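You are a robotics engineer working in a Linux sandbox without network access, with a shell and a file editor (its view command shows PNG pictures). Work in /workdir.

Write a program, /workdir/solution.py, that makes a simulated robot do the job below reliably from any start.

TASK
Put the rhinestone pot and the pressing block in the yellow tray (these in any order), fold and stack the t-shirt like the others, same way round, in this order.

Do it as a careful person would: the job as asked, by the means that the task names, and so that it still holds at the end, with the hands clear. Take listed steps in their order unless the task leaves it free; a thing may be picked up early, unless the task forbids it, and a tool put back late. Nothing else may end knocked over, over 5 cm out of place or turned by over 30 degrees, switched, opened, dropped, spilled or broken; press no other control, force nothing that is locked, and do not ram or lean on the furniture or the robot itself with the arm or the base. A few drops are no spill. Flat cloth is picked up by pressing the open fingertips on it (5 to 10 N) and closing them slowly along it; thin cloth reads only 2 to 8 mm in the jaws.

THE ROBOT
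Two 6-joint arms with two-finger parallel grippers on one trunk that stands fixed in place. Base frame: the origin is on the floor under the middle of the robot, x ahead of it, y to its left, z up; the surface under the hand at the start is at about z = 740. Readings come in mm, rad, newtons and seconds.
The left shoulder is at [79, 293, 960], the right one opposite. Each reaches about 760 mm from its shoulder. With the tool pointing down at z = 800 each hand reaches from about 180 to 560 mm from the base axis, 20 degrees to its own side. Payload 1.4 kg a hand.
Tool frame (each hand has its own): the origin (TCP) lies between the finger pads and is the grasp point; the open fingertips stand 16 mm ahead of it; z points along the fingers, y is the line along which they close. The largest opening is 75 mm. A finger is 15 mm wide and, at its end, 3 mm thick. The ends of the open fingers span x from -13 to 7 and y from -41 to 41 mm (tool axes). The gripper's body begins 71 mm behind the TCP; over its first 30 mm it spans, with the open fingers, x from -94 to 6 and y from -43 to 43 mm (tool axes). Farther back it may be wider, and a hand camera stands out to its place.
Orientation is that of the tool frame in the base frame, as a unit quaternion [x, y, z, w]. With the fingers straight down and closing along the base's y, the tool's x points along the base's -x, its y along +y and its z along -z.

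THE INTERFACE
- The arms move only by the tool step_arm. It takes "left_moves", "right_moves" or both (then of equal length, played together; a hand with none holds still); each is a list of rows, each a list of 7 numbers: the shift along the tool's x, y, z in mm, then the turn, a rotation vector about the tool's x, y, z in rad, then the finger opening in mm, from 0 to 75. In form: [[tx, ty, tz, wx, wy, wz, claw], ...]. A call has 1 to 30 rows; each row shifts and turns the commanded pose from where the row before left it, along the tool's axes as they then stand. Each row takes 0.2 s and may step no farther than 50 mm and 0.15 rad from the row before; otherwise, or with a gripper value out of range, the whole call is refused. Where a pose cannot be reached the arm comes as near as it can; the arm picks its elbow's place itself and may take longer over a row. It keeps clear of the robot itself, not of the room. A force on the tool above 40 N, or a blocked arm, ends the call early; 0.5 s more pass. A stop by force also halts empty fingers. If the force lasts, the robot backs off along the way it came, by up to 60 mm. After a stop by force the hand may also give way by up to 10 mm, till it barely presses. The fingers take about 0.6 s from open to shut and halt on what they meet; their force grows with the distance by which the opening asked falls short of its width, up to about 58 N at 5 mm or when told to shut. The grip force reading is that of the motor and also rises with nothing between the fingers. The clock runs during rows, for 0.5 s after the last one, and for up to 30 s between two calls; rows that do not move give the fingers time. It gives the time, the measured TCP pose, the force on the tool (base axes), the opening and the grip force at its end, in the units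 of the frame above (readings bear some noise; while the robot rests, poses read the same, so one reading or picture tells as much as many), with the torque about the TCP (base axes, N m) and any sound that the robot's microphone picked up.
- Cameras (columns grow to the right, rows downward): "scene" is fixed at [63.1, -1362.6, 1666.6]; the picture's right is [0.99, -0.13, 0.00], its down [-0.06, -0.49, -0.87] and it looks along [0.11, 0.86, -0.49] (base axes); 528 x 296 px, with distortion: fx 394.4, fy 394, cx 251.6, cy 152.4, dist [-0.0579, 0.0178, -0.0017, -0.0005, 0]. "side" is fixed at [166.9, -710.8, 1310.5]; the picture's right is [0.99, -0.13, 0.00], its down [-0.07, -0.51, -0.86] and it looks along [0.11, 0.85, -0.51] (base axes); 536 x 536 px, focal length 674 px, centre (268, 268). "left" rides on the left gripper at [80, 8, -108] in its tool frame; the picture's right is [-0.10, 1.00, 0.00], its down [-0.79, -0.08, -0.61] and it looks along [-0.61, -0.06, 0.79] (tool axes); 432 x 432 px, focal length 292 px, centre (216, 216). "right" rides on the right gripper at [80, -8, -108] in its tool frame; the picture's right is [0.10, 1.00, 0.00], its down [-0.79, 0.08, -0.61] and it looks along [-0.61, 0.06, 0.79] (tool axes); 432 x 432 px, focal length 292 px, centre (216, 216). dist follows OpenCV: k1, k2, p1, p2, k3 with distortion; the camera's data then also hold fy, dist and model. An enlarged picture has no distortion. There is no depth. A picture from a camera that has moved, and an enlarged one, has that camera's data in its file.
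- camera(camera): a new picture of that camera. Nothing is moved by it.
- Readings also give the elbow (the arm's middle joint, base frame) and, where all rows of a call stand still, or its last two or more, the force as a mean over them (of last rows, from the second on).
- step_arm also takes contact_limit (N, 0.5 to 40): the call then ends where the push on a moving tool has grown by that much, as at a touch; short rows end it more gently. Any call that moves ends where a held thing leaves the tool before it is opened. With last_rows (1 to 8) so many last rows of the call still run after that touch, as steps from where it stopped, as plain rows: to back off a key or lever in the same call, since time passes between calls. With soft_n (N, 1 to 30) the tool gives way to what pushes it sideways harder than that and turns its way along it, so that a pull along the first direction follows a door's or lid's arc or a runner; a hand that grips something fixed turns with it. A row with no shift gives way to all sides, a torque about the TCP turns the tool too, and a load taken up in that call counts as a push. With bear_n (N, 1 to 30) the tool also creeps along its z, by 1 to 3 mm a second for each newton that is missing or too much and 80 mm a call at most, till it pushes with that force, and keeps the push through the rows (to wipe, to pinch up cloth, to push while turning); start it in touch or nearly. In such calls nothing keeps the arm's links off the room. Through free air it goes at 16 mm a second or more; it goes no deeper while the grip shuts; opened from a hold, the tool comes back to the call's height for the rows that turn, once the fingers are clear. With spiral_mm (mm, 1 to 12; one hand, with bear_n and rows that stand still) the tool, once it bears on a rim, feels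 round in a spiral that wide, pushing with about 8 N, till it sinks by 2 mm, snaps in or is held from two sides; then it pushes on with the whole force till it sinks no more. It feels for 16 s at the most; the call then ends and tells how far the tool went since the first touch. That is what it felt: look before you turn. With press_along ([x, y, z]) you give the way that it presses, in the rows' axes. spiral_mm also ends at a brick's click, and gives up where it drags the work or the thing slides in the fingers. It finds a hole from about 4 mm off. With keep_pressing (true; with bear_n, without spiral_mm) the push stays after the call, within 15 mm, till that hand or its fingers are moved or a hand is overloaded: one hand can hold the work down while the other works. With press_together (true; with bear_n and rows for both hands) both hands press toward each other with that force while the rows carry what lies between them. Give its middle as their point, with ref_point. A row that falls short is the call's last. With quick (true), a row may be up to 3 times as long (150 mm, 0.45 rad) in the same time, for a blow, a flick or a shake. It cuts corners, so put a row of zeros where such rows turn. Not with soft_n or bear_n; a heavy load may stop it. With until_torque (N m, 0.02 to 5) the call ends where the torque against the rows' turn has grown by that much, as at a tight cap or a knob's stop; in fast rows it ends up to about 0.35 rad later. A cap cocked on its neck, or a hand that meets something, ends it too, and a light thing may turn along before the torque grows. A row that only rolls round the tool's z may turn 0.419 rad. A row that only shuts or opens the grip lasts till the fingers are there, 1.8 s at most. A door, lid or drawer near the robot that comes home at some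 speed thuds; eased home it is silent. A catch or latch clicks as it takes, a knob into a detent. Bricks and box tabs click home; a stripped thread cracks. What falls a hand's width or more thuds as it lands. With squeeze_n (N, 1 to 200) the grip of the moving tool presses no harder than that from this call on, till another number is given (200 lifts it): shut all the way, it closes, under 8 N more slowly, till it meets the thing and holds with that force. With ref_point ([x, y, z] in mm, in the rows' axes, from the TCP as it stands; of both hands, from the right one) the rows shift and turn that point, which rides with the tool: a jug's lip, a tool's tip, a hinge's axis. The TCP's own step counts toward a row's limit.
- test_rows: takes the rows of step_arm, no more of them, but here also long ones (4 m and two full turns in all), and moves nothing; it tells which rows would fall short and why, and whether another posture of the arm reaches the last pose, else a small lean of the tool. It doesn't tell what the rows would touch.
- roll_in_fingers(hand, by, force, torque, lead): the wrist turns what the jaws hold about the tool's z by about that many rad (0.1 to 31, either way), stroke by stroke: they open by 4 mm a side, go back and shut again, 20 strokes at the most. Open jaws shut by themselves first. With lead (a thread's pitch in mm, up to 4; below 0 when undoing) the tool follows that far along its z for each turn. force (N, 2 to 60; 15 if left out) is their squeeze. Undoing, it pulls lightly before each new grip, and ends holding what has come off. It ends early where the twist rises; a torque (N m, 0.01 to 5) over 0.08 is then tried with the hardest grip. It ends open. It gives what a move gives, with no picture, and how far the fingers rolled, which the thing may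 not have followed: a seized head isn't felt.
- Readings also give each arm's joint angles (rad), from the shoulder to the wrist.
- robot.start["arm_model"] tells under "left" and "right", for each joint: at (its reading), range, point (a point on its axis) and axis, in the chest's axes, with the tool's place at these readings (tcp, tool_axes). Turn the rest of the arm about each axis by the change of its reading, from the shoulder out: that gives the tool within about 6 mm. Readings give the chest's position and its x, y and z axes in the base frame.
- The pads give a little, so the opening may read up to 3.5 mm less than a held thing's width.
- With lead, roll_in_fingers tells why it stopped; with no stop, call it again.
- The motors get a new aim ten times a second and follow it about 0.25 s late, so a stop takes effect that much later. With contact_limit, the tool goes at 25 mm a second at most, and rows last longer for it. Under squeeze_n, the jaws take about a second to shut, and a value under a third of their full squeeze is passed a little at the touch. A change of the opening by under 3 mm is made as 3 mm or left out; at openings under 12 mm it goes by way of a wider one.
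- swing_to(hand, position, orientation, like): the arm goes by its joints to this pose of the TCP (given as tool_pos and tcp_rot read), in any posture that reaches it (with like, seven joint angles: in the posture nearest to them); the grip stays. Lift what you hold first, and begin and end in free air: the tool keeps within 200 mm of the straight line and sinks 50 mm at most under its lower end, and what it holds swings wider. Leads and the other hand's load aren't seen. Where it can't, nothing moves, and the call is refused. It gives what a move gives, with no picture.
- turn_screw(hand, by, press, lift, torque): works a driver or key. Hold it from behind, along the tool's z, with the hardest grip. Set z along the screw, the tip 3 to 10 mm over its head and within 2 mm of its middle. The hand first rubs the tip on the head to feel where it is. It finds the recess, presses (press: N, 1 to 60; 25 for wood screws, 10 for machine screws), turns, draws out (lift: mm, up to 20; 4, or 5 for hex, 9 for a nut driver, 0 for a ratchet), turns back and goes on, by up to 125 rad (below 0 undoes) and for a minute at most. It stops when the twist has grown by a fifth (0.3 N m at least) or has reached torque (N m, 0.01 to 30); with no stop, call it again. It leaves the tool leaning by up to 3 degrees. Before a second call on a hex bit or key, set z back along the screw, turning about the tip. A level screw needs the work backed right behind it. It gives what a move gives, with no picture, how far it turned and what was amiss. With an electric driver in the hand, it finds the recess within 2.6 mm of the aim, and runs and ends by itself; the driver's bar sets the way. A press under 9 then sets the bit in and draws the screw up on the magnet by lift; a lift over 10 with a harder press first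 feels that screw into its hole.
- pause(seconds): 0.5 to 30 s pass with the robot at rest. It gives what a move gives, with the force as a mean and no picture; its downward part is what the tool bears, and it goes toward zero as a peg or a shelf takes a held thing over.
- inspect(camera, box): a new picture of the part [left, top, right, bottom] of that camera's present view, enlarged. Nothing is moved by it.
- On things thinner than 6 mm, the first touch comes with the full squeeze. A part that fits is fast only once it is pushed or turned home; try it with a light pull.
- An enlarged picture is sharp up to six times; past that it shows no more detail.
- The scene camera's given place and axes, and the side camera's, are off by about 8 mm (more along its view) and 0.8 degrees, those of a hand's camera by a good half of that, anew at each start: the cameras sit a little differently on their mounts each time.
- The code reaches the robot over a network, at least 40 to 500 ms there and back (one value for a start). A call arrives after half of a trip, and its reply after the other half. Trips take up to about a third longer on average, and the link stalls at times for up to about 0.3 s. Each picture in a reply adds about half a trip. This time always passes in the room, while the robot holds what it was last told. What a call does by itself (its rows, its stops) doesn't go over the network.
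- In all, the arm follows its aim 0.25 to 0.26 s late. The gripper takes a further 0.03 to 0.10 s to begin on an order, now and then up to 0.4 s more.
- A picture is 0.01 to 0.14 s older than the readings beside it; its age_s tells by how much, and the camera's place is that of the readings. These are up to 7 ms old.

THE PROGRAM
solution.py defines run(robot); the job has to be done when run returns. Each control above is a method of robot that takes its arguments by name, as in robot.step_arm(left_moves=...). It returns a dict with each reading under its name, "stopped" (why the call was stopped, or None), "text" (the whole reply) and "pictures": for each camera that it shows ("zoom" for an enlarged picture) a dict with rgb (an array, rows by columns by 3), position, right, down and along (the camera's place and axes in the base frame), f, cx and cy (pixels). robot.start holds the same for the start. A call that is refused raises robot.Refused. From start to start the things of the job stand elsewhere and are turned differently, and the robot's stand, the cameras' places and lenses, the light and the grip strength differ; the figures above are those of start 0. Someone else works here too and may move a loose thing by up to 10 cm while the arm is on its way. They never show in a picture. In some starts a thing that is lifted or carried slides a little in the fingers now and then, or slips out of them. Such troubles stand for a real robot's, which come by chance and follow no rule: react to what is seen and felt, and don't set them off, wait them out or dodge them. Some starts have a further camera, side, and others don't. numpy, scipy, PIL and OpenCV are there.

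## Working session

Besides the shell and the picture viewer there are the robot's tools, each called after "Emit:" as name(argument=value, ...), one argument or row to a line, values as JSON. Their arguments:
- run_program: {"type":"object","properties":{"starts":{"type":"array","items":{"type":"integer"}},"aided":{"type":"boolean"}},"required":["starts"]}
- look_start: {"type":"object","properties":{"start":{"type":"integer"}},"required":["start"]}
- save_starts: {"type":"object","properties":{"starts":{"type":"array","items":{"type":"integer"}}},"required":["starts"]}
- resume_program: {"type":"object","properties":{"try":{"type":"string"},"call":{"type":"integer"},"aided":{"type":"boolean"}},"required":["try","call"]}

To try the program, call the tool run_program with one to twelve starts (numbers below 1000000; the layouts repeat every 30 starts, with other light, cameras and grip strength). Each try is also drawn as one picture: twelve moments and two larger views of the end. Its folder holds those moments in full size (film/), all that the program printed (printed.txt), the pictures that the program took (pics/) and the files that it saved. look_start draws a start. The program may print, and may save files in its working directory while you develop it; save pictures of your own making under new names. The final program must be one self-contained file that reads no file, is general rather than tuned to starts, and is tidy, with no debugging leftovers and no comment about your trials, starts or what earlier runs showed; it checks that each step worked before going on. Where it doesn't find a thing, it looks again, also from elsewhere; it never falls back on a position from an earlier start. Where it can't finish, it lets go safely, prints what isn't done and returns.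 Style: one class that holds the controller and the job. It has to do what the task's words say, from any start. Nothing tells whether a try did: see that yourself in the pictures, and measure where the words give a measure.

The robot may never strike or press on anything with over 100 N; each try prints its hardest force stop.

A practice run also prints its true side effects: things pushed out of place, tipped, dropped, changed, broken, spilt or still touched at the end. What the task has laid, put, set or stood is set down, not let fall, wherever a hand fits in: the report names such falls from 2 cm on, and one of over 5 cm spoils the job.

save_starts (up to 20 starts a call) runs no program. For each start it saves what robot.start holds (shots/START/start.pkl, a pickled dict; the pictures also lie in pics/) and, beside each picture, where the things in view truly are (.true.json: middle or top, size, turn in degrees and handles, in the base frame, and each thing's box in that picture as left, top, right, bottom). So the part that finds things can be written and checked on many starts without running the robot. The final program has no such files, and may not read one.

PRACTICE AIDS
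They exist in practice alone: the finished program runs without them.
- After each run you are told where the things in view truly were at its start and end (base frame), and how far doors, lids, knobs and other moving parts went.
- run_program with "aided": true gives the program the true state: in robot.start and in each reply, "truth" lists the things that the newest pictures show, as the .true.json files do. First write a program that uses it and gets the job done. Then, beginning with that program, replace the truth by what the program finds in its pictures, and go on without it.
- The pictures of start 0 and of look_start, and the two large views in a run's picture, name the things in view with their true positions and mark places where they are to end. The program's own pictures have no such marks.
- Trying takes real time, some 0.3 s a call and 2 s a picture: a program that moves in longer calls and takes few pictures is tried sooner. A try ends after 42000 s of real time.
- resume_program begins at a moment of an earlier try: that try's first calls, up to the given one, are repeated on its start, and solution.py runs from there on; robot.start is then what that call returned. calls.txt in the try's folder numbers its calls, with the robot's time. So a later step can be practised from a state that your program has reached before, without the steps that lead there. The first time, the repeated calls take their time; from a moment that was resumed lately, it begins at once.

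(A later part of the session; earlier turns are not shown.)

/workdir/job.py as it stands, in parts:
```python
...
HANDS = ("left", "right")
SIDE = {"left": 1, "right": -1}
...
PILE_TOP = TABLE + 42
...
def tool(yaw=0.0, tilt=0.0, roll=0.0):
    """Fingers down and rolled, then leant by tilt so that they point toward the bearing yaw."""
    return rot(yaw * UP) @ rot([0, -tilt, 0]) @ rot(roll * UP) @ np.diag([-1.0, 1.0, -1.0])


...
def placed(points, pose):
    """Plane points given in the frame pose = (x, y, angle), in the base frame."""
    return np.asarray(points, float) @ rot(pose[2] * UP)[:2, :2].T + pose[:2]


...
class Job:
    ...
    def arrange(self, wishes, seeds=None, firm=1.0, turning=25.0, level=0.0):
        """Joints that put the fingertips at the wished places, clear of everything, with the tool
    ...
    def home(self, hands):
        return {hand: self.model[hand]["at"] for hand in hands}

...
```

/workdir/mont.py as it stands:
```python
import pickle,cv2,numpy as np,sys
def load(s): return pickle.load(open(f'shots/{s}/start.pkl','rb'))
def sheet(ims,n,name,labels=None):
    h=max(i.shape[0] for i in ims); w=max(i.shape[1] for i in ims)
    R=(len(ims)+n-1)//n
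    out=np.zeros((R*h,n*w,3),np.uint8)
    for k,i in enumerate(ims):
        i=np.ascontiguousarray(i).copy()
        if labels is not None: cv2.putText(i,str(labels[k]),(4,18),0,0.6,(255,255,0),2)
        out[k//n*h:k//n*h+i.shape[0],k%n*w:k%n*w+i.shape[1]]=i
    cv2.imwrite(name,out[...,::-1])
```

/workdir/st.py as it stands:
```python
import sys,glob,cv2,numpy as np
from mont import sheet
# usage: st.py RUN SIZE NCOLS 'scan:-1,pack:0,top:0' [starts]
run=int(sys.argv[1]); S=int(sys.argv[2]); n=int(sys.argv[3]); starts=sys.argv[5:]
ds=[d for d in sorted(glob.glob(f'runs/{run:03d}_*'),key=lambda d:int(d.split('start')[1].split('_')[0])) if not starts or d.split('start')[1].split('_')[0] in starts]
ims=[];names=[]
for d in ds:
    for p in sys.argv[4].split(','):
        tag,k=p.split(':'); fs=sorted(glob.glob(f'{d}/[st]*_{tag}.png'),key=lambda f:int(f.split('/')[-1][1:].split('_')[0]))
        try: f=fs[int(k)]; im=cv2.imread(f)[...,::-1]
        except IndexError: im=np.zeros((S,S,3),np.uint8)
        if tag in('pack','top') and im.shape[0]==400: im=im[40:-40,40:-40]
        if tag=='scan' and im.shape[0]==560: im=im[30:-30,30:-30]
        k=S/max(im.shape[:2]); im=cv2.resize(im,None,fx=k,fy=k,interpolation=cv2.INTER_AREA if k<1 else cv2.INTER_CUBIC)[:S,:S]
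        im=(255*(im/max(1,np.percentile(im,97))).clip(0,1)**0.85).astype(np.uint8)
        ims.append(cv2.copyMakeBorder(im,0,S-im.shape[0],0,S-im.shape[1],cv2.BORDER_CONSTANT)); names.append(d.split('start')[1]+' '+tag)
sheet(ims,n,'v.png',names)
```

View /workdir/v.png

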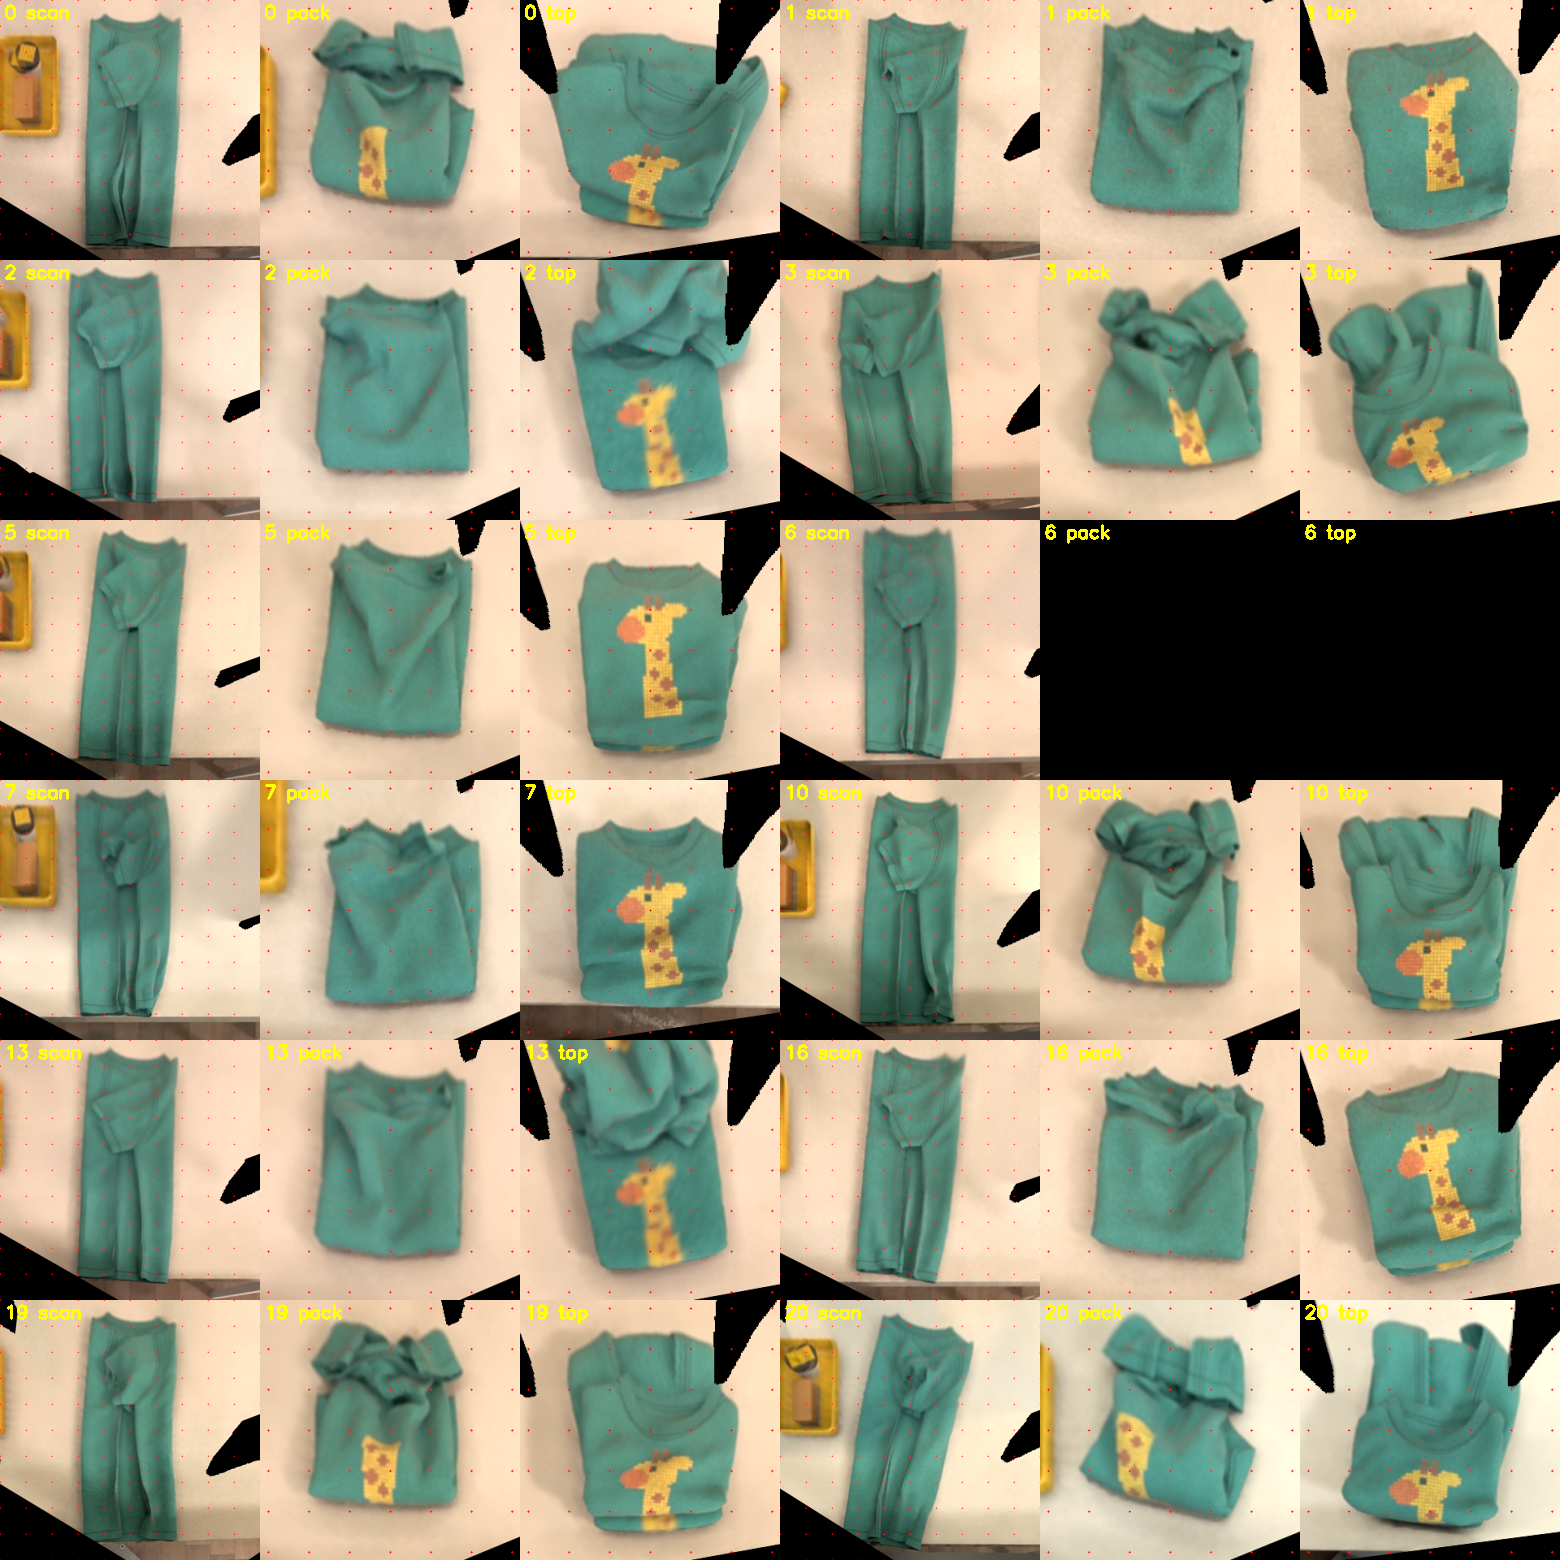

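```bash
cd /workdir && grep -h TROUBLE runs/017_*/log.txt | cut -c1-420 | head -30; echo; awk '/MARK stowed/{f=1} f' runs/017_start2/log.txt | cut -c1-150 | sed -n '60,175p'
```

```text
   TROUBLE ['stops so far: 1, the hardest at 40 N', 'stopped in row 7 (right hand): the force on the tool passed its limit at 40 N (the readings are from after the stop); the commanded pose is now the measured one']
   TROUBLE ['stopped in row 2 (left hand): the held thing left the tool; the commanded pose is now the measured one']
   TROUBLE ['left hand out of reach, approached as far as the arm can: row 1 (row 1: joint 3 at its end (1 is at the shoulder); short by 7.0 mm and 0.017 rad)']
   TROUBLE ['left hand out of reach, approached as far as the arm can: row 1 (row 1: joint 3 at its end (1 is at the shoulder); short by 14.0 mm and 0.035 rad)']
   TROUBLE ['left hand out of reach, approached as far as the arm can: row 1 (row 1: joint 3 at its end (1 is at the shoulder); short by 8.0 mm and 0.035 rad)']
   TROUBLE ['left hand out of reach, approached as far as the arm can: row 1 (row 1: joint 3 at its end (1 is at the shoulder); short by 12.0 mm and 0.0 rad)']
   TROUBLE ['left hand out of reach, approached as far as the arm can: row 3 (row 3: joint 3 at its end (1 is at the shoulder); short by 45.0 mm and 0.122 rad)']
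   TROUBLE ['left hand out of reach, approached as far as the arm can: row 5 (row 5: joint 3 at its end (1 is at the shoulder); short by 38.0 mm and 0.105 rad)']
   TROUBLE ['stops so far: 1', 'stopped in row 17 (left hand): the arm was blocked; the commanded pose is now the measured one']
   TROUBLE ['left hand out of reach, approached as far as the arm can: row 1 (row 1: joint 4 at its end (1 is at the shoulder); short by 13.0 mm and 0.017 rad)', 'stops so far: 1']
   TROUBLE ['stops so far: 1, the hardest at 40 N', 'stopped in row 15 (right hand): the force on the tool passed its limit at 40 N (the readings are from after the stop); the commanded pose is now the measured one']
   TROUBLE ['left hand out of reach, approached as far as the arm can: row 1 (row 1: joint 3 at its end (1 is at the shoulder); short by 8.0 mm and 0.017 rad)']
   TROUBLE ['left hand out of reach, approached as far as the arm can: row 1 (row 1: joint 3 at its end (1 is at the shoulder); short by 15.0 mm and 0.052 rad)']
   TROUBLE ['left hand out of reach, approached as far as the arm can: row 1 (row 1: joint 3 at its end (1 is at the shoulder); short by 8.0 mm and 0.035 rad)']
   TROUBLE ['left hand out of reach, approached as far as the arm can: row 1 (row 1: joint 3 at its end (1 is at the shoulder); short by 9.0 mm and 0.0 rad)']
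   TROUBLE ['left hand out of reach, approached as far as the arm can: row 1 (row 1: joint 3 at its end (1 is at the shoulder); short by 13.0 mm and 0.035 rad)']
   TROUBLE ['left hand out of reach, approached as far as the arm can: row 5 (row 5: joint 3 at its end (1 is at the shoulder); short by 38.0 mm and 0.105 rad)']
   TROUBLE ['left hand out of reach, approached as far as the arm can: row 5 (row 5: joint 3 at its end (1 is at the shoulder); short by 10.0 mm and 0.017 rad)']
   TROUBLE ['left hand out of reach, approached as far as the arm can: row 2 (row 2: the arm would meet the other arm; short by 20.0 mm and 0.017 rad)']
   TROUBLE ['stops so far: 1, the hardest at 40 N', 'stopped in row 6 (right hand): the force on the tool passed its limit at 40 N (the readings are from after the stop); the commanded pose is now the measured one']
   TROUBLE ['stops so far: 2, the hardest at 40 N', 'stopped in row 6 (right hand): the force on the tool passed its limit at 40 N (the readings are from after the stop); the commanded pose is now the measured one']
   TROUBLE ['left hand out of reach, approached as far as the arm can: row 6 (row 6: the arm would meet the other arm; short by 14.0 mm and 0.105 rad)', 'right hand out of reach, approached as far as the arm can: row 6 (row 6: the arm would meet the other arm; short by 4.0 mm and 0.07 rad)']
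   TROUBLE ["left hand out of reach, approached as far as the arm can: row 1 (row 1: the arm can't take that pose from this posture; short by 9.0 mm and 0.017 rad)"]
   TROUBLE ["right hand out of reach, approached as far as the arm can: row 1 (row 1: the arm can't take that pose from this posture; short by 14.0 mm and 0.052 rad)"]
   TROUBLE ['stops so far: 1, the hardest at 40 N', 'stopped in row 15 (right hand): the force on the tool passed its limit at 40 N (the readings are from after the stop); the commanded pose is now the measured one']

[1093s c242.0] turn_over r p[585  41 763] err[ 7  6 10] ypr[ 4 31  6] F[-1.6 -0.8  1.4] w29.5 g0.0
[1117s c243.2] turn_over l p[309 -73 757] err[-2 -3 -5] ypr[  3  13 -31] F[ 0.9 -2  -0.8] w30.0 g0.0
[1117s c243.2] turn_over r p[582  48 767] err[5 1 5] ypr[ 4 31  6] F[ 0.5  0.3 -0.6] w29.5 g0.0
[1148s c244.6] turn_over l p[305 -41 755] err[-5  1 -7] ypr[  4  13 -30] F[ 0.6  0  -0.5] w30.0 g0.0
[1148s c244.6] turn_over r p[577  71 766] err[ 2 -3  4] ypr[ 5 33  8] F[-0.5 -0.3  0.6] w29.5 g0.1
[1183s c246.4] turn_over l p[302 -25 847] err[ 2 -5  2] ypr[  4  17 -33] F[ 0.3 -0.6  0.5] w30.0 g0.0
[1183s c246.4] turn_over r p[554  69 839] err[ 2  1 -5] ypr[ 7 31 10] F[2.9 3.4 0.2] w29.5 g0.1
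[1186s c247.6] park l p[305 -25 903] err[ 5 -6  3] ypr[  4  18 -33] F[-0.2 -0.9 -1 ] w30.0 g0.0
[1188s c250.4] park l p[263 350 944] err[ 3  0 -1] ypr[2 1 0] F[-0.8 -0.2 -0.8] w75.0 g0.1
[1189s c251.6] park r p[551  69 881] err[ -0   1 -19] ypr[ 7 32 12] F[ 0.5  0  -1.6] w29.5 g0.0
[1193s c256.8] park r p[ 260 -448  945] err[ 0  2 -0] ypr[-1  0  0] F[ 0.6 -0.6  1.1] w75.0 g0.1
[1195s c259.9] peek l p[ 294   16 1014] err[ 1 -2 -5] ypr[-22   8  -3] F[-1.3  1.4 -1.1] w75.0 g0.2
[1198s c263.1] park l p[257 348 946] err[-3 -2  1] ypr[ 1 -1  0] F[ 0.8  0.4 -0.2] w75.0 g0.0
[1201s c266.8] peek r p[ 361  -71 1051] err[-4  5  1] ypr[14 23  6] F[-1.6 -1.1 -1.3] w75.0 g0.0
   TRUTH [520.0, 6.0, 747.0] neck [720.0, -11.0, 742.0] top 770.0 open 0.5
   strip [ 2.8396e+02  1.2110e+01 -2.0000e-02] 427 [[83.0, 90.0], [-86.0, -87.0]]
   MARK strip clock 266.8
[1204s c270.4] park r p[ 256 -447  946] err[-4  3  1] ypr[-1  0  0] F[ 1.2 -0.6  0.7] w75.0 g0.0
[1209s c275.8] pinch l p[295  84 806] err[-3  5 -4] ypr[-90  -1 -29] F[ 0  -0.1  1.1] w40.0 g0.0
[1209s c275.8] pinch r p[294 -58 811] err[-2 -2  1] ypr[89  0 29] F[-0.6  0.6  1.6] w40.0 g0.0
[1218s c277.4] pinch l p[294  83 754] err[-4  4 -3] ypr[-91  -1 -29] F[ 0.4 -0.5  0.8] w40.0 g0.0
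[1218s c277.4] pinch r p[291 -58 757] err[-5 -2 -0] ypr[89  0 29] F[ 0.4 -0.5  1.3] w40.0 g0.1
[1247s c279.2] pinch l p[290  87 745] err[-8  7 -2] ypr[-91  -2 -29] F[-1.4  2.9 11.8] w39.8 g0.1
[1247s c279.2] pinch r p[287 -61 747] err[-9 -5  0] ypr[89 -1 29] F[-0.1 -1.8 11 ] w39.9 g0.2
[1373s c287.3] pinch l p[292  86 745] err[-6  6 -3] ypr[-91  -1 -29] F[-0.8  2.8 13.2] w4.3 g5.7
[1373s c287.3] pinch r p[291 -60 747] err[-5 -4  0] ypr[89  0 29] F[-0.4 -2.3 11.8] w3.1 g17.2
[1400s c289.2] pinch l p[296  82 758] err[-2  2 -3] ypr[-91  -1 -30] F[-0.1  0  -0.8] w1.1 g55.7
[1400s c289.2] pinch r p[295 -57 759] err[-1 -1 -2] ypr[89  0 30] F[-0.8 -0.4 -1.9] w3.1 g17.5
[1419s c290.4] carry l p[327  73 813] err[ 8 -8 -1] ypr[-91   2 -31] F[ 1.1 -0.4 -0.8] w1.1 g56.1
[1419s c290.4] carry r p[325 -50 818] err[8 8 4] ypr[89  3 31] F[-0.4  0.7 -0.4] w3.1 g17.4
[1460s c292.6] carry l p[256  82 911] err[ 1 -0 -3] ypr[-91   0 -30] F[ 0.5  0.9 -0.7] w1.1 g55.9
[1460s c292.6] carry r p[254 -57 915] err[ 1 -0  1] ypr[89  1 30] F[ 0.2 -0.5 -0.8] w3.1 g17.7
[1501s c294.5] carry l p[402  79 907] err[ 1 -0 -2] ypr[-91   1 -30] F[-1.1  1  -0.3] w1.1 g56.1
[1501s c294.5] carry r p[400 -58 911] err[1 1 2] ypr[89  2 30] F[-1.3 -0.1 -1.6] w3.1 g18.1
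[1535s c296.1] carry l p[490  79 850] err[-1  1  1] ypr[-91   0 -30] F[-1.4  0.8 -0.6] w1.1 g56.1
[1535s c296.1] carry r p[486 -61 850] err[-3  0  1] ypr[89  1 30] F[-2.2 -0.7 -1.1] w3.1 g17.9
[1577s c298.3] carry l p[552  78 766] err[-2  1  0] ypr[-91   0 -30] F[-3.4  1.2  0.9] w1.1 g55.7
[1577s c298.3] carry r p[552 -59 769] err[-0  2  3] ypr[89  1 30] F[-3.9 -1  -0.2] w3.1 g17.1
[1602s c299.5] halve l p[553  78 767] err[-2  0  1] ypr[-91   0 -30] F[-2.9  0.4  0.5] w30.1 g0.1
[1602s c299.5] halve r p[552 -59 769] err[-0  3  3] ypr[89  1 30] F[-1.5 -0.5  0.2] w30.1 g0.1
[1634s c301.1] halve l p[580  96 839] err[10 -1  8] ypr[-91   3 -31] F[-3   0.6  0 ] w30.1 g0.0
[1634s c301.1] halve r p[577 -79 839] err[10  3  9] ypr[89  4 31] F[-3.4 -0.8  0.1] w30.1 g0.1
[1637s c302.6] park l p[570  99 901] err[1 2 1] ypr[-89   5 -32] F[ 0.9 -0.3  0.1] w30.1 g0.2
[1640s c306.5] park l p[261 347 942] err[ 1 -3 -3] ypr[-2  0  0] F[ 0.8 -0.8  0.9] w74.5 g0.0
[1641s c307.9] park r p[570 -83 900] err[ 3 -1  0] ypr[88  6 32] F[1  0.9 1.1] w30.1 g0.2
[1644s c311.6] park r p[ 260 -447  945] err[0 3 0] ypr[1 0 1] F[-0.2  0   0.2] w74.5 g0.1
[1647s c315.4] peek r p[ 310  -46 1032] err[-2  1 -2] ypr[18 16  5] F[-1.2 -0.7 -1.1] w74.5 g0.0
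   TRUTH [489.0, 2.0, 754.0] neck [608.0, -15.0, 742.0] top 790.0 open 0.27
   packet [390.   5.] -1.0 210 [[94.0, 84.0], [-93.0, -85.0]]
   MARK halved clock 315.4
[1650s c319.3] peek r p[ 387 -487 1018] err[-1 -3 -1] ypr[-13   8  -2] F[-2.1  0.7 -1.7] w74.5 g0.0
   match pile [ 490. -535.] -10.0 0.69
[1656s c326.5] spin r p[491  -1 829] err[-3 -3  4] ypr[127   1   1] F[-1.6 -1.7 -0.5] w74.5 g0.1
[1670s c328.2] spin r p[490   2 766] err[-5 -1  1] ypr[128   1   1] F[-0.6 -0.8  0.1] w74.5 g0.0
[1719s c330.0] spin r p[491   2 752] err[-4 -0  4] ypr[128   1   1] F[0.5 1.4 8.7] w74.5 g0.1
[1970s c337.3] spin r p[427  31 753] err[-8 -4  5] ypr[-61  -2  -1] F[ 0.1 -0.6  7.4] w74.2 g0.1
[2012s c339.2] spin r p[435  35 811] err[ 0  0 -7] ypr[-63   0   0] F[ 0.4 -0.3 -1.1] w74.5 g0.1
[2016s c344.5] peek r p[ 259  -29 1032] err[-1  1 -2] ypr[21 15  5] F[1.1 1.3 0.6] w74.5 g0.0
   TRUTH [454.0, 23.0, 752.0] neck [335.0, 44.0, 742.0] top 779.0 open 0.27
   packet [554.  30.] 179.0 239 [[90.0, 85.0], [-89.0, -86.0]]
   shove 14.0 11
[2021s c351.4] shove r p[ 479 -666  869] err[-4  1 -0] ypr[-98  15  -9] F[-2.5  1   0 ] w74.5 g0.1
[2023s c354.0] shove r p[ 484 -667  768] err[ 1 -0 14] ypr[-91   1 -19] F[ 0.6  0.4 -0.1] w74.5 g0.1
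[2024s c355.8] shove r p[ 484 -661  749] err[-0 -4  7] ypr[-92   0 -18] F[ 1.3 -2.4  6.6] w74.5 g0.1
[2025s c357.4] shove r p[ 487 -649  750] err[  1 -14   8] ypr[-95   0 -15] F[-1.5  1.1  0.9] w74.5 g0.0
[2035s c363.6] shove r p[ 511 -330  742] err[  4 -21   0] ypr[-83   1   1] F[ 2.6 -4.8  3.7] w74.5 g0.1
[2037s c365.3] shove r p[ 514 -340  757] err[3 0 5] ypr[-82   0   5] F[-2.9  0.2  0.8] w74.5 g0.0
[2039s c367.1] shove r p[ 517 -347  874] err[ 4 -0 -6] ypr[-82   0   5] F[0.3 0  0 ] w74.5 g0.0
[2042s c372.1] peek r p[ 363 -221 1018] err[-1  1 -0] ypr[6 8 1] F[1.6 0.3 0.6] w74.5 g0.0
   match pile [ 480. -230.] 10.0 0.68
[2045s c375.3] peek r p[ 269  -31 1041] err[-5  1  7] ypr[20 16  6] F[-1  -1.3 -1 ] w74.5 g0.0
   TRUTH [454.0, 23.0, 752.0] neck [335.0, 44.0, 742.0] top 779.0 open 0.27
   TRUTH pile [([486.0, -226.0], 9.0), ([498.0, -220.0], 9.0)]
   packet [554.  28.] 179.0 238 [[90.0, 85.0], [-89.0, -86.0]]
   MARK ready clock 375.3
[2048s c379.2] park r p[ 256 -447  946] err[-4  3  1] ypr[-1 -1  0] F[ 0.8 -0.1  0.6] w74.5 g0.0
[2052s c383.7] pinch l p[536 100 810] err[-2  4  0] ypr[-91   0 -30] F[-3.3  1.8 -0.3] w49.6 g0.1
[2052s c383.7] pinch r p[532 -37 814] err[-4  2  4] ypr[89  1 30] F[-2.5 -1.5 -0.9] w49.5 g0.1
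[2066s c385.4] pinch l p[536  98 758] err[-2  3  1] ypr[-91  -1 -30] F[0.2 0.4 0.9] w49.6 g0.0
[2066s c385.4] pinch r p[532 -36 763] err[-3  2  6] ypr[89  1 30] F[-0.9  0.5  0 ] w49.5 g0.3
[2110s c387.2] pinch l p[534 100 747] err[-4  4  0] ypr[-91  -1 -30] F[ 0.4 -0.4  6.2] w49.6 g0.1
[2110s c387.2] pinch r p[530 -38 752] err[-6  1  5] ypr[89  0 30] F[-1.1 -1.2  8.2] w49.5 g0.0
[2453s c398.5] pinch l p[531  97 747] err[-7  2 -0] ypr[-91  -2 -30] F[-0.3  0.8  7.5] w7.5 g14.3
[2453s c398.5] pinch r p[529 -33 752] err[-7  5  5] ypr[89  0 31] F[-0.3 -0.5  8.3] w6.6 g29.9
[2504s c400.1] pinch l p[532  96 755] err[-6  0 -6] ypr[-91  -2 -30] F[-0.5  0.7 -0.6] w7.3 g14.1
[2504s c400.1] pinch r p[530 -33 762] err[-5  5  1] ypr[89  0 31] F[-0.3  0.2  0.7] w6.0 g27.0
[2568s c402.1] carry l p[500  97 834] err[-3 -2 -6] ypr[-91  -1 -31] F[ 1.7 -0.6 -1 ] w7.3 g12.9
[2568s c402.1] carry r p[500 -33 838] err[-0  2 -2] ypr[89  1 31] F[ 2.3  0.8 -1.4] w5.2 g55.7
[2611s c403.8] carry l p[446  99 928] err[ 3 -1 -2] ypr[-91   0 -31] F[ 1.5 -0.2 -0.2] w7.2 g13.1
[2611s c403.8] carry r p[444 -28 926] err[ 4  6 -4] ypr[89  1 30] F[1.8 0.9 0.6] w5.2 g55.9
[2653s c405.7] carry l p[ 428   97 1060] err[ 5 -4 -0] ypr[-90   3 -31] F[-0.6  0.7 -0.4] w7.2 g13.6
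[2653s c405.7] carry r p[ 424  -29 1065] err[4 4 5] ypr[88  4 32] F[-2.1 -1.1 -1.1] w5.2 g56.2
[2728s c409.2] carry l p[ 586 -142 1054] err[-7 -4 -5] ypr[-70  46 -68] F[ 0.5 -1.9 -2.2] w6.9 g11.3
[2728s c409.2] carry r p[ 612 -259 1056] err[-4 12 -4] ypr[97 29 21] F[1.8 1.5 2.4] w5.1 g56.0
[2778s c411.7] carry l p[ 581 -142 1022] err[-1 -2  8] ypr[-72  39 -64] F[ 2.3 -1.5  1 ] w6.9 g11.8
[2778s c411.7] carry r p[ 601 -266 1018] err[-3  7  4] ypr[98 22 17] F[-1.5  0.3  0 ] w5.1 g56.4
   TROUBLE ['left hand out of reach, approached as far as the arm can: row 1 (row 1: joint 3 at its end (1 is at the shoulder); short by 8.0 mm and 0.
[2834s c415.3] carry l p[ 574 -148 1015] err[102  12 103] ypr[-74  36 -63] F[ 1  -1.8  0.4] w6.9 g10.9
[2834s c415.3] carry r p[ 586 -270  993] err[91 22 81] ypr[98 19 17] F[-0.4  0.3 -1.3] w5.1 g56.0
   TROUBLE ['left hand out of reach, approached as far as the arm can: row 1 (row 1: joint 3 at its end (1 is at the shoulder); short by 15.0 mm and 0
[2883s c418.8] carry l p[ 571 -149 1007] err[170  24 170] ypr[-74  34 -61] F[ 1.7 -1.7  0.1] w6.9 g11.0
[2883s c418.8] carry r p[ 573 -268  975] err[149  37 138] ypr[98 18 18] F[-0.9  0.5 -0.9] w5.1 g56.0
   TROUBLE ['left hand out of reach, approached as far as the arm can: row 1 (row 1: joint 3 at its end (1 is at the shoulder); short by 8.0 mm and 0.
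[2936s c422.6] carry l p[ 566 -151 1012] err[187  25 210] ypr[-74  33 -62] F[ 1.4 -1.4  0.6] w6.9 g11.0
[2936s c422.6] carry r p[ 565 -266  962] err[163  42 160] ypr[98 17 20] F[ 0.6 -0.1 -0.1] w5.1 g56.1
[2971s c424.5] stack l p[ 564 -152 1007] err[ -1  -1 -13] ypr[-75  32 -61] F[ 0.6 -1.1  0.3] w29.8 g0.2
[2971s c424.5] stack r p[ 565 -266  962] err[-0  1 -1] ypr[98 17 20] F[-2.1  0.5  0.4] w30.1 g0.0
   TROUBLE ['left hand out of reach, approached as far as the arm can: row 1 (row 1: joint 3 at its end (1 is at the shoulder); short by 9.0 mm and 0.
[2990s c427.9] stack l p[ 564 -149 1042] err[ 38 -32  -8] ypr[-74  37 -64] F[ 2.4 -0.9  1.5] w29.8 g0.0
[2990s c427.9] stack r p[ 556 -270  970] err[ 28  15 -44] ypr[98 16 20] F[-1   0.4  0.7] w30.1 g0.0
[2991s c429.4] stack l p[ 562 -149 1061] err[ -1  -0 -30] ypr[-72  41 -65] F[-1.5  1  -2.1] w29.8 g0.0
[2991s c429.4] stack r p[ 567 -271 1036] err[11  0  5] ypr[98 19 20] F[-2.1  0.4 -0.9] w30.1 g0.0
   TROUBLE ['left hand out of reach, approached as far as the arm can: row 1 (row 1: joint 3 at its end (1 is at the shoulder); short by 13.0 mm and 0
[2994s c432.5] park l p[ 575 -119 1057] err[ 315 -469  112] ypr[-68  41 -61] F[ 1.4 -0.3  0.6] w75.0 g0.1
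[2998s c437.8] park r p[ 258 -451  944] err[-2 -1 -1] ypr[1 0 1] F[ 0.7 -0.6 -0.2] w75.0 g0.1
   TROUBLE ['left hand out of reach, approached as far as the arm can: row 5 (row 5: joint 3 at its end (1 is at the shoulder); short by 38.0 mm and 0
```

```bash
cd /workdir && for s in 1 5 7 16; do echo == $s; grep -E "TRUTH|packet|fold on|strip|left \[" runs/017_start$s/log.txt | cut -c1-140; done; python - <<'E'
import pickle,glob
v=pickle.load(open('runs/017_start7/v60_right.pkl','rb'))
for t in v['truth']: print(t)
E
```

```text
== 1
   TRUTH [493.0, -70.0, 742.0] neck [696.0, -70.0, 742.0] top 748.0 open 1.0
   TRUTH pile [([472.0, -455.0], -16.0)]
   TRUTH [472.0, -43.0, 744.0] neck [673.0, -19.0, 742.0] top 762.0 open 0.78
   left [74. 92.] [ 2.3334e+02  3.2000e+00 -6.0000e-02]
   TRUTH [463.0, -24.0, 747.0] neck [661.0, -41.0, 742.0] top 772.0 open 0.52
   strip [ 2.3067e+02 -1.4510e+01 -5.0000e-02] 429 [[89.0, 89.0], [-91.0, -87.0]]
   MARK strip clock 259.4
   TRUTH [488.0, -27.0, 753.0] neck [611.0, -39.0, 742.0] top 793.0 open 0.28
   packet [390. -22.] -4.0 217 [[90.0, 86.0], [-88.0, -88.0]]
   TRUTH [442.0, 25.0, 752.0] neck [318.0, 40.0, 742.0] top 791.0 open 0.28
   packet [551.  16.] 176.0 246 [[86.0, 91.0], [-88.0, -90.0]]
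   TRUTH [442.0, 25.0, 752.0] neck [318.0, 40.0, 742.0] top 791.0 open 0.28
   TRUTH pile [([488.0, -217.0], 9.0), ([499.0, -211.0], 9.0)]
   packet [552.  15.] 176.0 245 [[86.0, 92.0], [-88.0, -90.0]]
   TRUTH [482.0, -225.0, 795.0] neck [611.0, -220.0, 770.0] top 822.0 open 0.31
   TRUTH pile [([488.0, -217.0], 9.0), ([499.0, -211.0], 9.0)]
   packet [ 367. -239.] 4.0 218 [[84.0, 105.0], [-78.0, -111.0]]
   fold on pile [-117.    4.]
== 5
   TRUTH [493.0, -120.0, 742.0] neck [696.0, -120.0, 742.0] top 748.0 open 1.0
   TRUTH pile [([439.0, -488.0], -4.0)]
   TRUTH [474.0, -46.0, 744.0] neck [674.0, -21.0, 742.0] top 779.0 open 0.77
   left [78. 76.] [ 2.4242e+02  1.0480e+01 -7.0000e-02]
   TRUTH [465.0, -29.0, 747.0] neck [664.0, -53.0, 742.0] top 777.0 open 0.5
   strip [ 2.3985e+02 -7.3800e+00 -9.0000e-02] 433 [[89.0, 82.0], [-89.0, -82.0]]
   MARK strip clock 248.8
   TRUTH [479.0, -35.0, 754.0] neck [600.0, -48.0, 742.0] top 797.0 open 0.27
   packet [387. -28.] -6.0 216 [[88.0, 82.0], [-86.0, -84.0]]
   TRUTH [436.0, 22.0, 752.0] neck [313.0, 17.0, 742.0] top 777.0 open 0.27
   packet [549.  29.] 184.0 242 [[85.0, 82.0], [-82.0, -85.0]]
   TRUTH [436.0, 22.0, 752.0] neck [313.0, 17.0, 742.0] top 777.0 open 0.27
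   TRUTH pile [([436.0, -237.0], 3.0), ([447.0, -235.0], 3.0)]
   packet [550.  28.] 184.0 241 [[85.0, 82.0], [-82.0, -85.0]]
   TRUTH [432.0, -248.0, 797.0] neck [556.0, -242.0, 776.0] top 824.0 open 0.28
   TRUTH pile [([436.0, -237.0], 3.0), ([447.0, -235.0], 3.0)]
   packet [ 324. -247.] -2.0 217 [[83.0, 101.0], [-77.0, -107.0]]
   fold on pile [-121.   -1.]
== 7
   TRUTH [543.0, -170.0, 742.0] neck [746.0, -170.0, 742.0] top 748.0 open 1.0
   TRUTH [523.0, -49.0, 744.0] neck [721.0, -11.0, 742.0] top 764.0 open 0.74
   left [69. 80.] [ 2.791e+02 -1.347e+01  1.000e-02]
   TRUTH [521.0, -13.0, 747.0] neck [719.0, -3.0, 742.0] top 774.0 open 0.49
   strip [ 3.0004e+02 -1.4480e+01 -1.0000e-02] 421 [[83.0, 92.0], [-83.0, -92.0]]
   MARK strip clock 251.9
   TRUTH [467.0, -29.0, 754.0] neck [582.0, -33.0, 742.0] top 798.0 open 0.27
   packet [377. -33.] -0.0 207 [[94.0, 86.0], [-87.0, -92.0]]
   TRUTH [441.0, -13.0, 753.0] neck [325.0, -22.0, 742.0] top 792.0 open 0.27
   packet [544.  -5.] 184.0 231 [[91.0, 87.0], [-87.0, -91.0]]
   TRUTH [441.0, -13.0, 753.0] neck [325.0, -22.0, 742.0] top 792.0 open 0.27
   TRUTH pile [([407.0, -266.0], 4.0), ([417.0, -264.0], 4.0)]
   packet [543.  -6.] 184.0 230 [[91.0, 87.0], [-87.0, -91.0]]
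   TRUTH [390.0, -273.0, 797.0] neck [509.0, -267.0, 783.0] top 819.0 open 0.29
   TRUTH pile [([407.0, -266.0], 4.0), ([417.0, -264.0], 4.0)]
   packet [ 287. -272.] -3.0 217 [[88.0, 103.0], [-85.0, -106.0]]
   fold on pile [-117.    6.]
== 16
   TRUTH [543.0, -70.0, 742.0] neck [746.0, -70.0, 742.0] top 748.0 open 1.0
   TRUTH [536.0, -47.0, 745.0] neck [734.0, -9.0, 742.0] top 766.0 open 0.75
   left [58. 80.] [ 2.9981e+02 -5.9800e+00 -1.0000e-02]
   TRUTH [529.0, -18.0, 747.0] neck [726.0, -33.0, 742.0] top 767.0 open 0.49
   strip [ 3.1855e+02 -4.0000e-02 -1.1000e-01] 420 [[83.0, 88.0], [-85.0, -86.0]]
   MARK strip clock 312.4
   TRUTH [466.0, -22.0, 753.0] neck [580.0, -39.0, 742.0] top 782.0 open 0.27
   packet [385. -16.] -6.0 206 [[93.0, 94.0], [-92.0, -95.0]]
   TRUTH [448.0, 30.0, 752.0] neck [333.0, 14.0, 742.0] top 778.0 open 0.27
   packet [562.  43.] 190.0 232 [[93.0, 85.0], [-88.0, -90.0]]
   TRUTH [448.0, 30.0, 752.0] neck [333.0, 14.0, 742.0] top 778.0 open 0.27
   TRUTH pile [([500.0, -234.0], 13.0), ([510.0, -229.0], 13.0)]
   packet [562.  44.] 190.0 232 [[93.0, 85.0], [-88.0, -90.0]]
   TRUTH [500.0, -244.0, 794.0] neck [614.0, -205.0, 779.0] top 815.0 open 0.31
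   TRUTH pile [([500.0, -234.0], 13.0), ([510.0, -229.0], 13.0)]
   packet [ 395. -269.] 9.0 223 [[89.0, 103.0], [-83.0, -109.0]]
   fold on pile [-120.   -3.]
{'name': 'rhinestone pot', 'centre': [631.0, 172.0, 760.0], 'size': [42.0, 42.0, 33.0], 'yaw': 100.0, 'tilt': 0, 'foot_top_z': [744.0, 777.0]}
{'name': 'yellow tray', 'top': [587.0, 168.0, 744.0], 'size': [96.0, 156.0], 'yaw': -90.0}
{'name': 'pressing block', 'centre': [561.0, 166.0, 757.0], 'size': [75.0, 36.0, 26.0], 'yaw': 0.0, 'tilt': 0, 'foot_top_z': [744.0, 770.0]}
{'name': 'teal t-shirt', 'centre': [390.0, -273.0, 797.0], 'corners': [[499.0, -177.0, 790.0], [296.0, -188.0, 796.0], [299.0, -351.0, 807.0], [497.0, -366.0, 778.0]], 'top_z': 819.0, 'own_corners': [[483.0, -225.0, 789.0], [460.0, -347.0, 787.0], [450.0, -227.0, 802.0], [409.0, -301.0, 797.0]], 'lies_open': 0.29, 'neck': [509.0, -267.0, 783.0]}
{'name': 'folded teal t-shirt', 'centre': [407.0, -266.0, 771.0], 'size': [189.0, 229.0, 21.0], 'yaw': -86.0, 'tilt': 0, 'foot_top_z': [761.0, 782.0]}
{'name': 'folded teal t-shirt', 'centre': [417.0, -264.0, 750.0], 'size': [189.0, 229.0, 21.0], 'yaw': -86.0, 'tilt': 0, 'foot_top_z': [738.0, 762.0]}
{'name': 'yellow tray', 'centre': [587.0, 168.0, 752.0], 'size': [110.0, 170.0, 24.0], 'yaw': -90.0, 'tilt': 0, 'foot_top_z': [740.0, 764.0]}
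```

```bash
cd /workdir && python st.py 017 390 4 'grip:0,over:0,laid:0,pushed:-1' 1 5 7 16 2>&1 | tail -3
```

```text
(no output)
```

View /workdir/v.png

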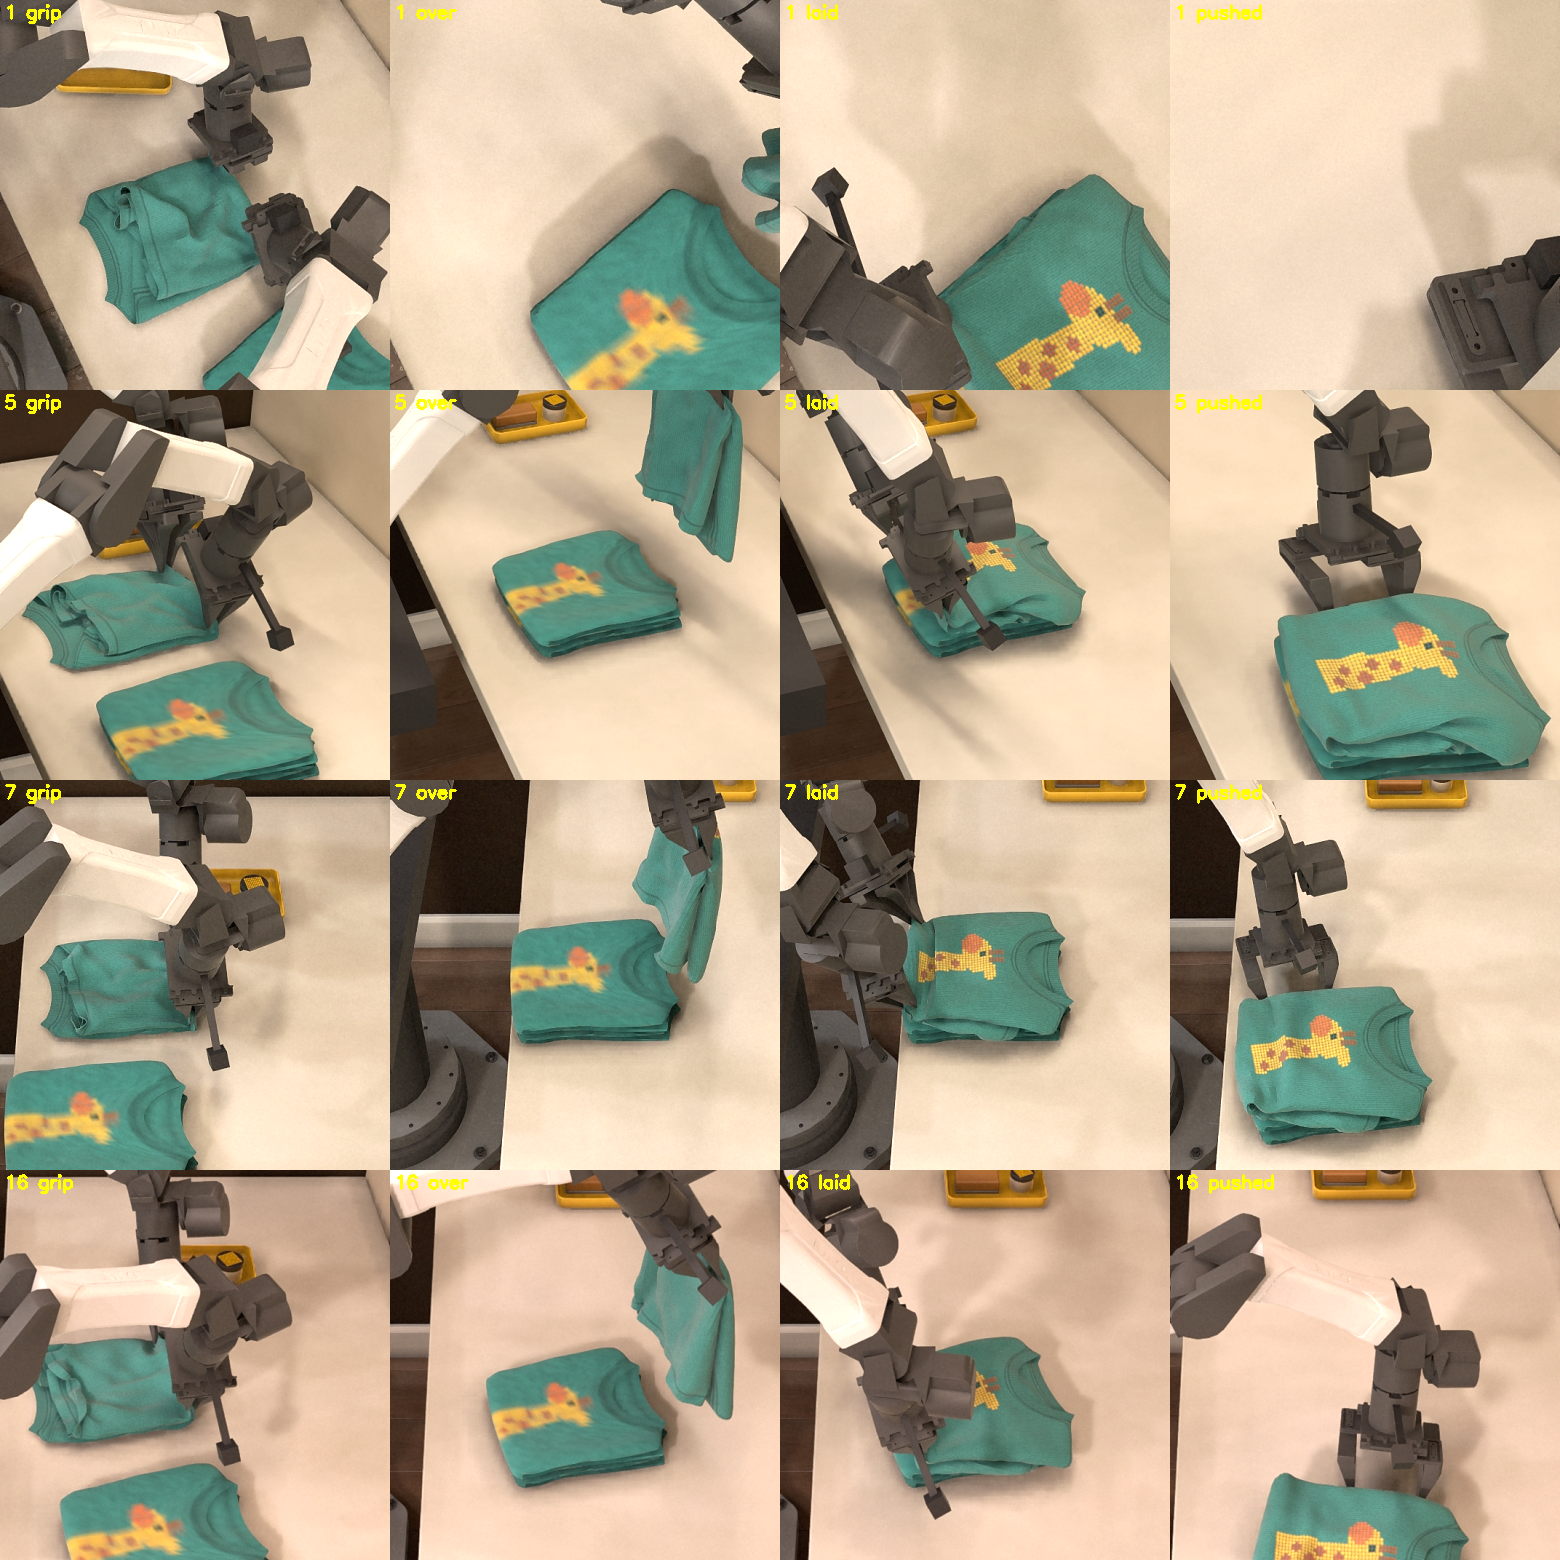

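```bash
cd /workdir && cat > e1.py <<'E'
import pickle,numpy as np
from job import *
from mont import load
np.set_printoptions(suppress=True,precision=2,linewidth=200)
class R: pass
r=R(); r.start=load(2); j=Job(r)
print(np.array(r.start['arm_model']['left']['range']))
for s,pile,half in ((2,None,None),(13,None,None),(1,None,None),(16,None,None)):
    d=pickle.load(open(f'runs/017_start{s}/ready.pkl','rb')); j.model=d['model']; j.error=d['error']; pile=d['pile']; L=d['length']; top=PILE_TOP+L+15
    print(s,pile,L)
    j.joints=j.home(HANDS)
    for along,z,lean in ((0,top,(40,20)),(128,top+25,(50,15)),(116,top-20,(50,15)),(95,top-40,(50,15)),(4,PILE_TOP+130,(50,15))):
        w={hand:(np.r_[placed([along,side*66],pile),z],tool(pile[2]-side*np.pi/2,rad(t))) for (hand,side),t in zip(SIDE.items(),lean)}
        q,f=j.arrange(w); j.joints.update(q); print(along,round(f,1),q['left'],q['right'])
E
python e1.py; grep -n "step_arm\|swing" runs/017_start2/calls.txt | sed -n '150,152p'; head -5 runs/017_start2/calls.txt
```

```text
[[-2.58  3.02]
 [-1.54  2.06]
 [ 0.    0.  ]
 [ 0.03  3.05]
 [-1.54  1.54]
 [ 0.03  3.11]
 [-2.06  2.06]]
2 [ 479.32 -226.83    0.17] 238.06203564068733
0 0.5 [ 0.75  0.93  0.4   0.94  1.15 -0.39] [-0.04  0.48  0.95  1.49  1.23 -1.67]
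128 1.3 [ 0.56  1.03  0.4   0.49  1.   -0.33] [ 0.04  0.82  0.4   1.35  1.3  -1.6 ]
116 1.0 [ 0.57  1.08  0.4   0.57  0.99 -0.38] [ 0.03  0.89  0.4   1.42  1.31 -1.62]
95 0.7 [ 0.59  1.08  0.4   0.66  0.99 -0.4 ] [ 0.03  0.89  0.44  1.49  1.31 -1.62]
4 0.0 [ 0.71  0.87  1.    0.46  1.04 -0.41] [-0.    0.68  1.11  1.35  1.31 -1.7 ]
13 [ 497.48 -237.99    0.17] 242.0424087534397
0 0.8 [ 0.74  0.96  0.4   0.88  1.16 -0.46] [-0.05  0.53  0.88  1.49  1.22 -1.76]
128 1.5 [ 0.56  1.07  0.4   0.39  1.03 -0.38] [ 0.02  0.84  0.4   1.29  1.29 -1.69]
116 1.2 [ 0.57  1.11  0.4   0.48  1.02 -0.43] [ 0.02  0.9   0.4   1.37  1.29 -1.71]
95 0.9 [ 0.59  1.12  0.4   0.57  1.01 -0.46] [ 0.01  0.92  0.4   1.46  1.3  -1.73]
4 0.0 [ 0.7   1.02  0.73  0.64  1.04 -0.51] [-0.02  0.8   0.91  1.47  1.3  -1.8 ]
1 [ 483.77 -223.19    0.16] 244.78243411943555
0 0.6 [ 0.73  0.93  0.4   0.98  1.15 -0.44] [-0.02  0.48  0.93  1.49  1.2  -1.77]
128 1.4 [ 0.54  1.04  0.4   0.51  1.   -0.37] [ 0.05  0.81  0.4   1.33  1.28 -1.7 ]
116 1.1 [ 0.55  1.08  0.4   0.6   0.99 -0.42] [ 0.05  0.88  0.4   1.41  1.28 -1.72]
95 0.7 [ 0.58  1.09  0.4   0.69  0.99 -0.45] [ 0.05  0.89  0.43  1.49  1.29 -1.73]
4 0.0 [ 0.69  0.9   0.97  0.54  1.04 -0.47] [ 0.02  0.7   1.07  1.37  1.28 -1.8 ]
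16 [ 511.16 -239.92    0.22] 231.5802888880916
0 0.7 [ 0.75  0.99  0.4   0.88  1.23 -0.44] [-0.06  0.56  0.88  1.49  1.21 -1.8 ]
128 1.5 [ 0.57  1.09  0.4   0.42  1.1  -0.38] [ 0.03  0.87  0.4   1.29  1.28 -1.72]
116 1.2 [ 0.58  1.13  0.4   0.5   1.09 -0.42] [ 0.02  0.93  0.4   1.36  1.28 -1.74]
95 1.0 [ 0.6   1.14  0.4   0.59  1.09 -0.44] [ 0.02  0.95  0.4   1.46  1.29 -1.76]
4 0.1 [ 0.72  1.06  0.67  0.69  1.12 -0.48] [-0.02  0.82  0.87  1.49  1.29 -1.84]
202:202 427.9 s swing_to
203:203 429.4 s step_arm
204:204 431.3 s step_arm
1 2.8 s step_arm
2 3.0 s camera
3 3.4 s camera
4 5.5 s step_arm
5 9.0 s step_arm
```

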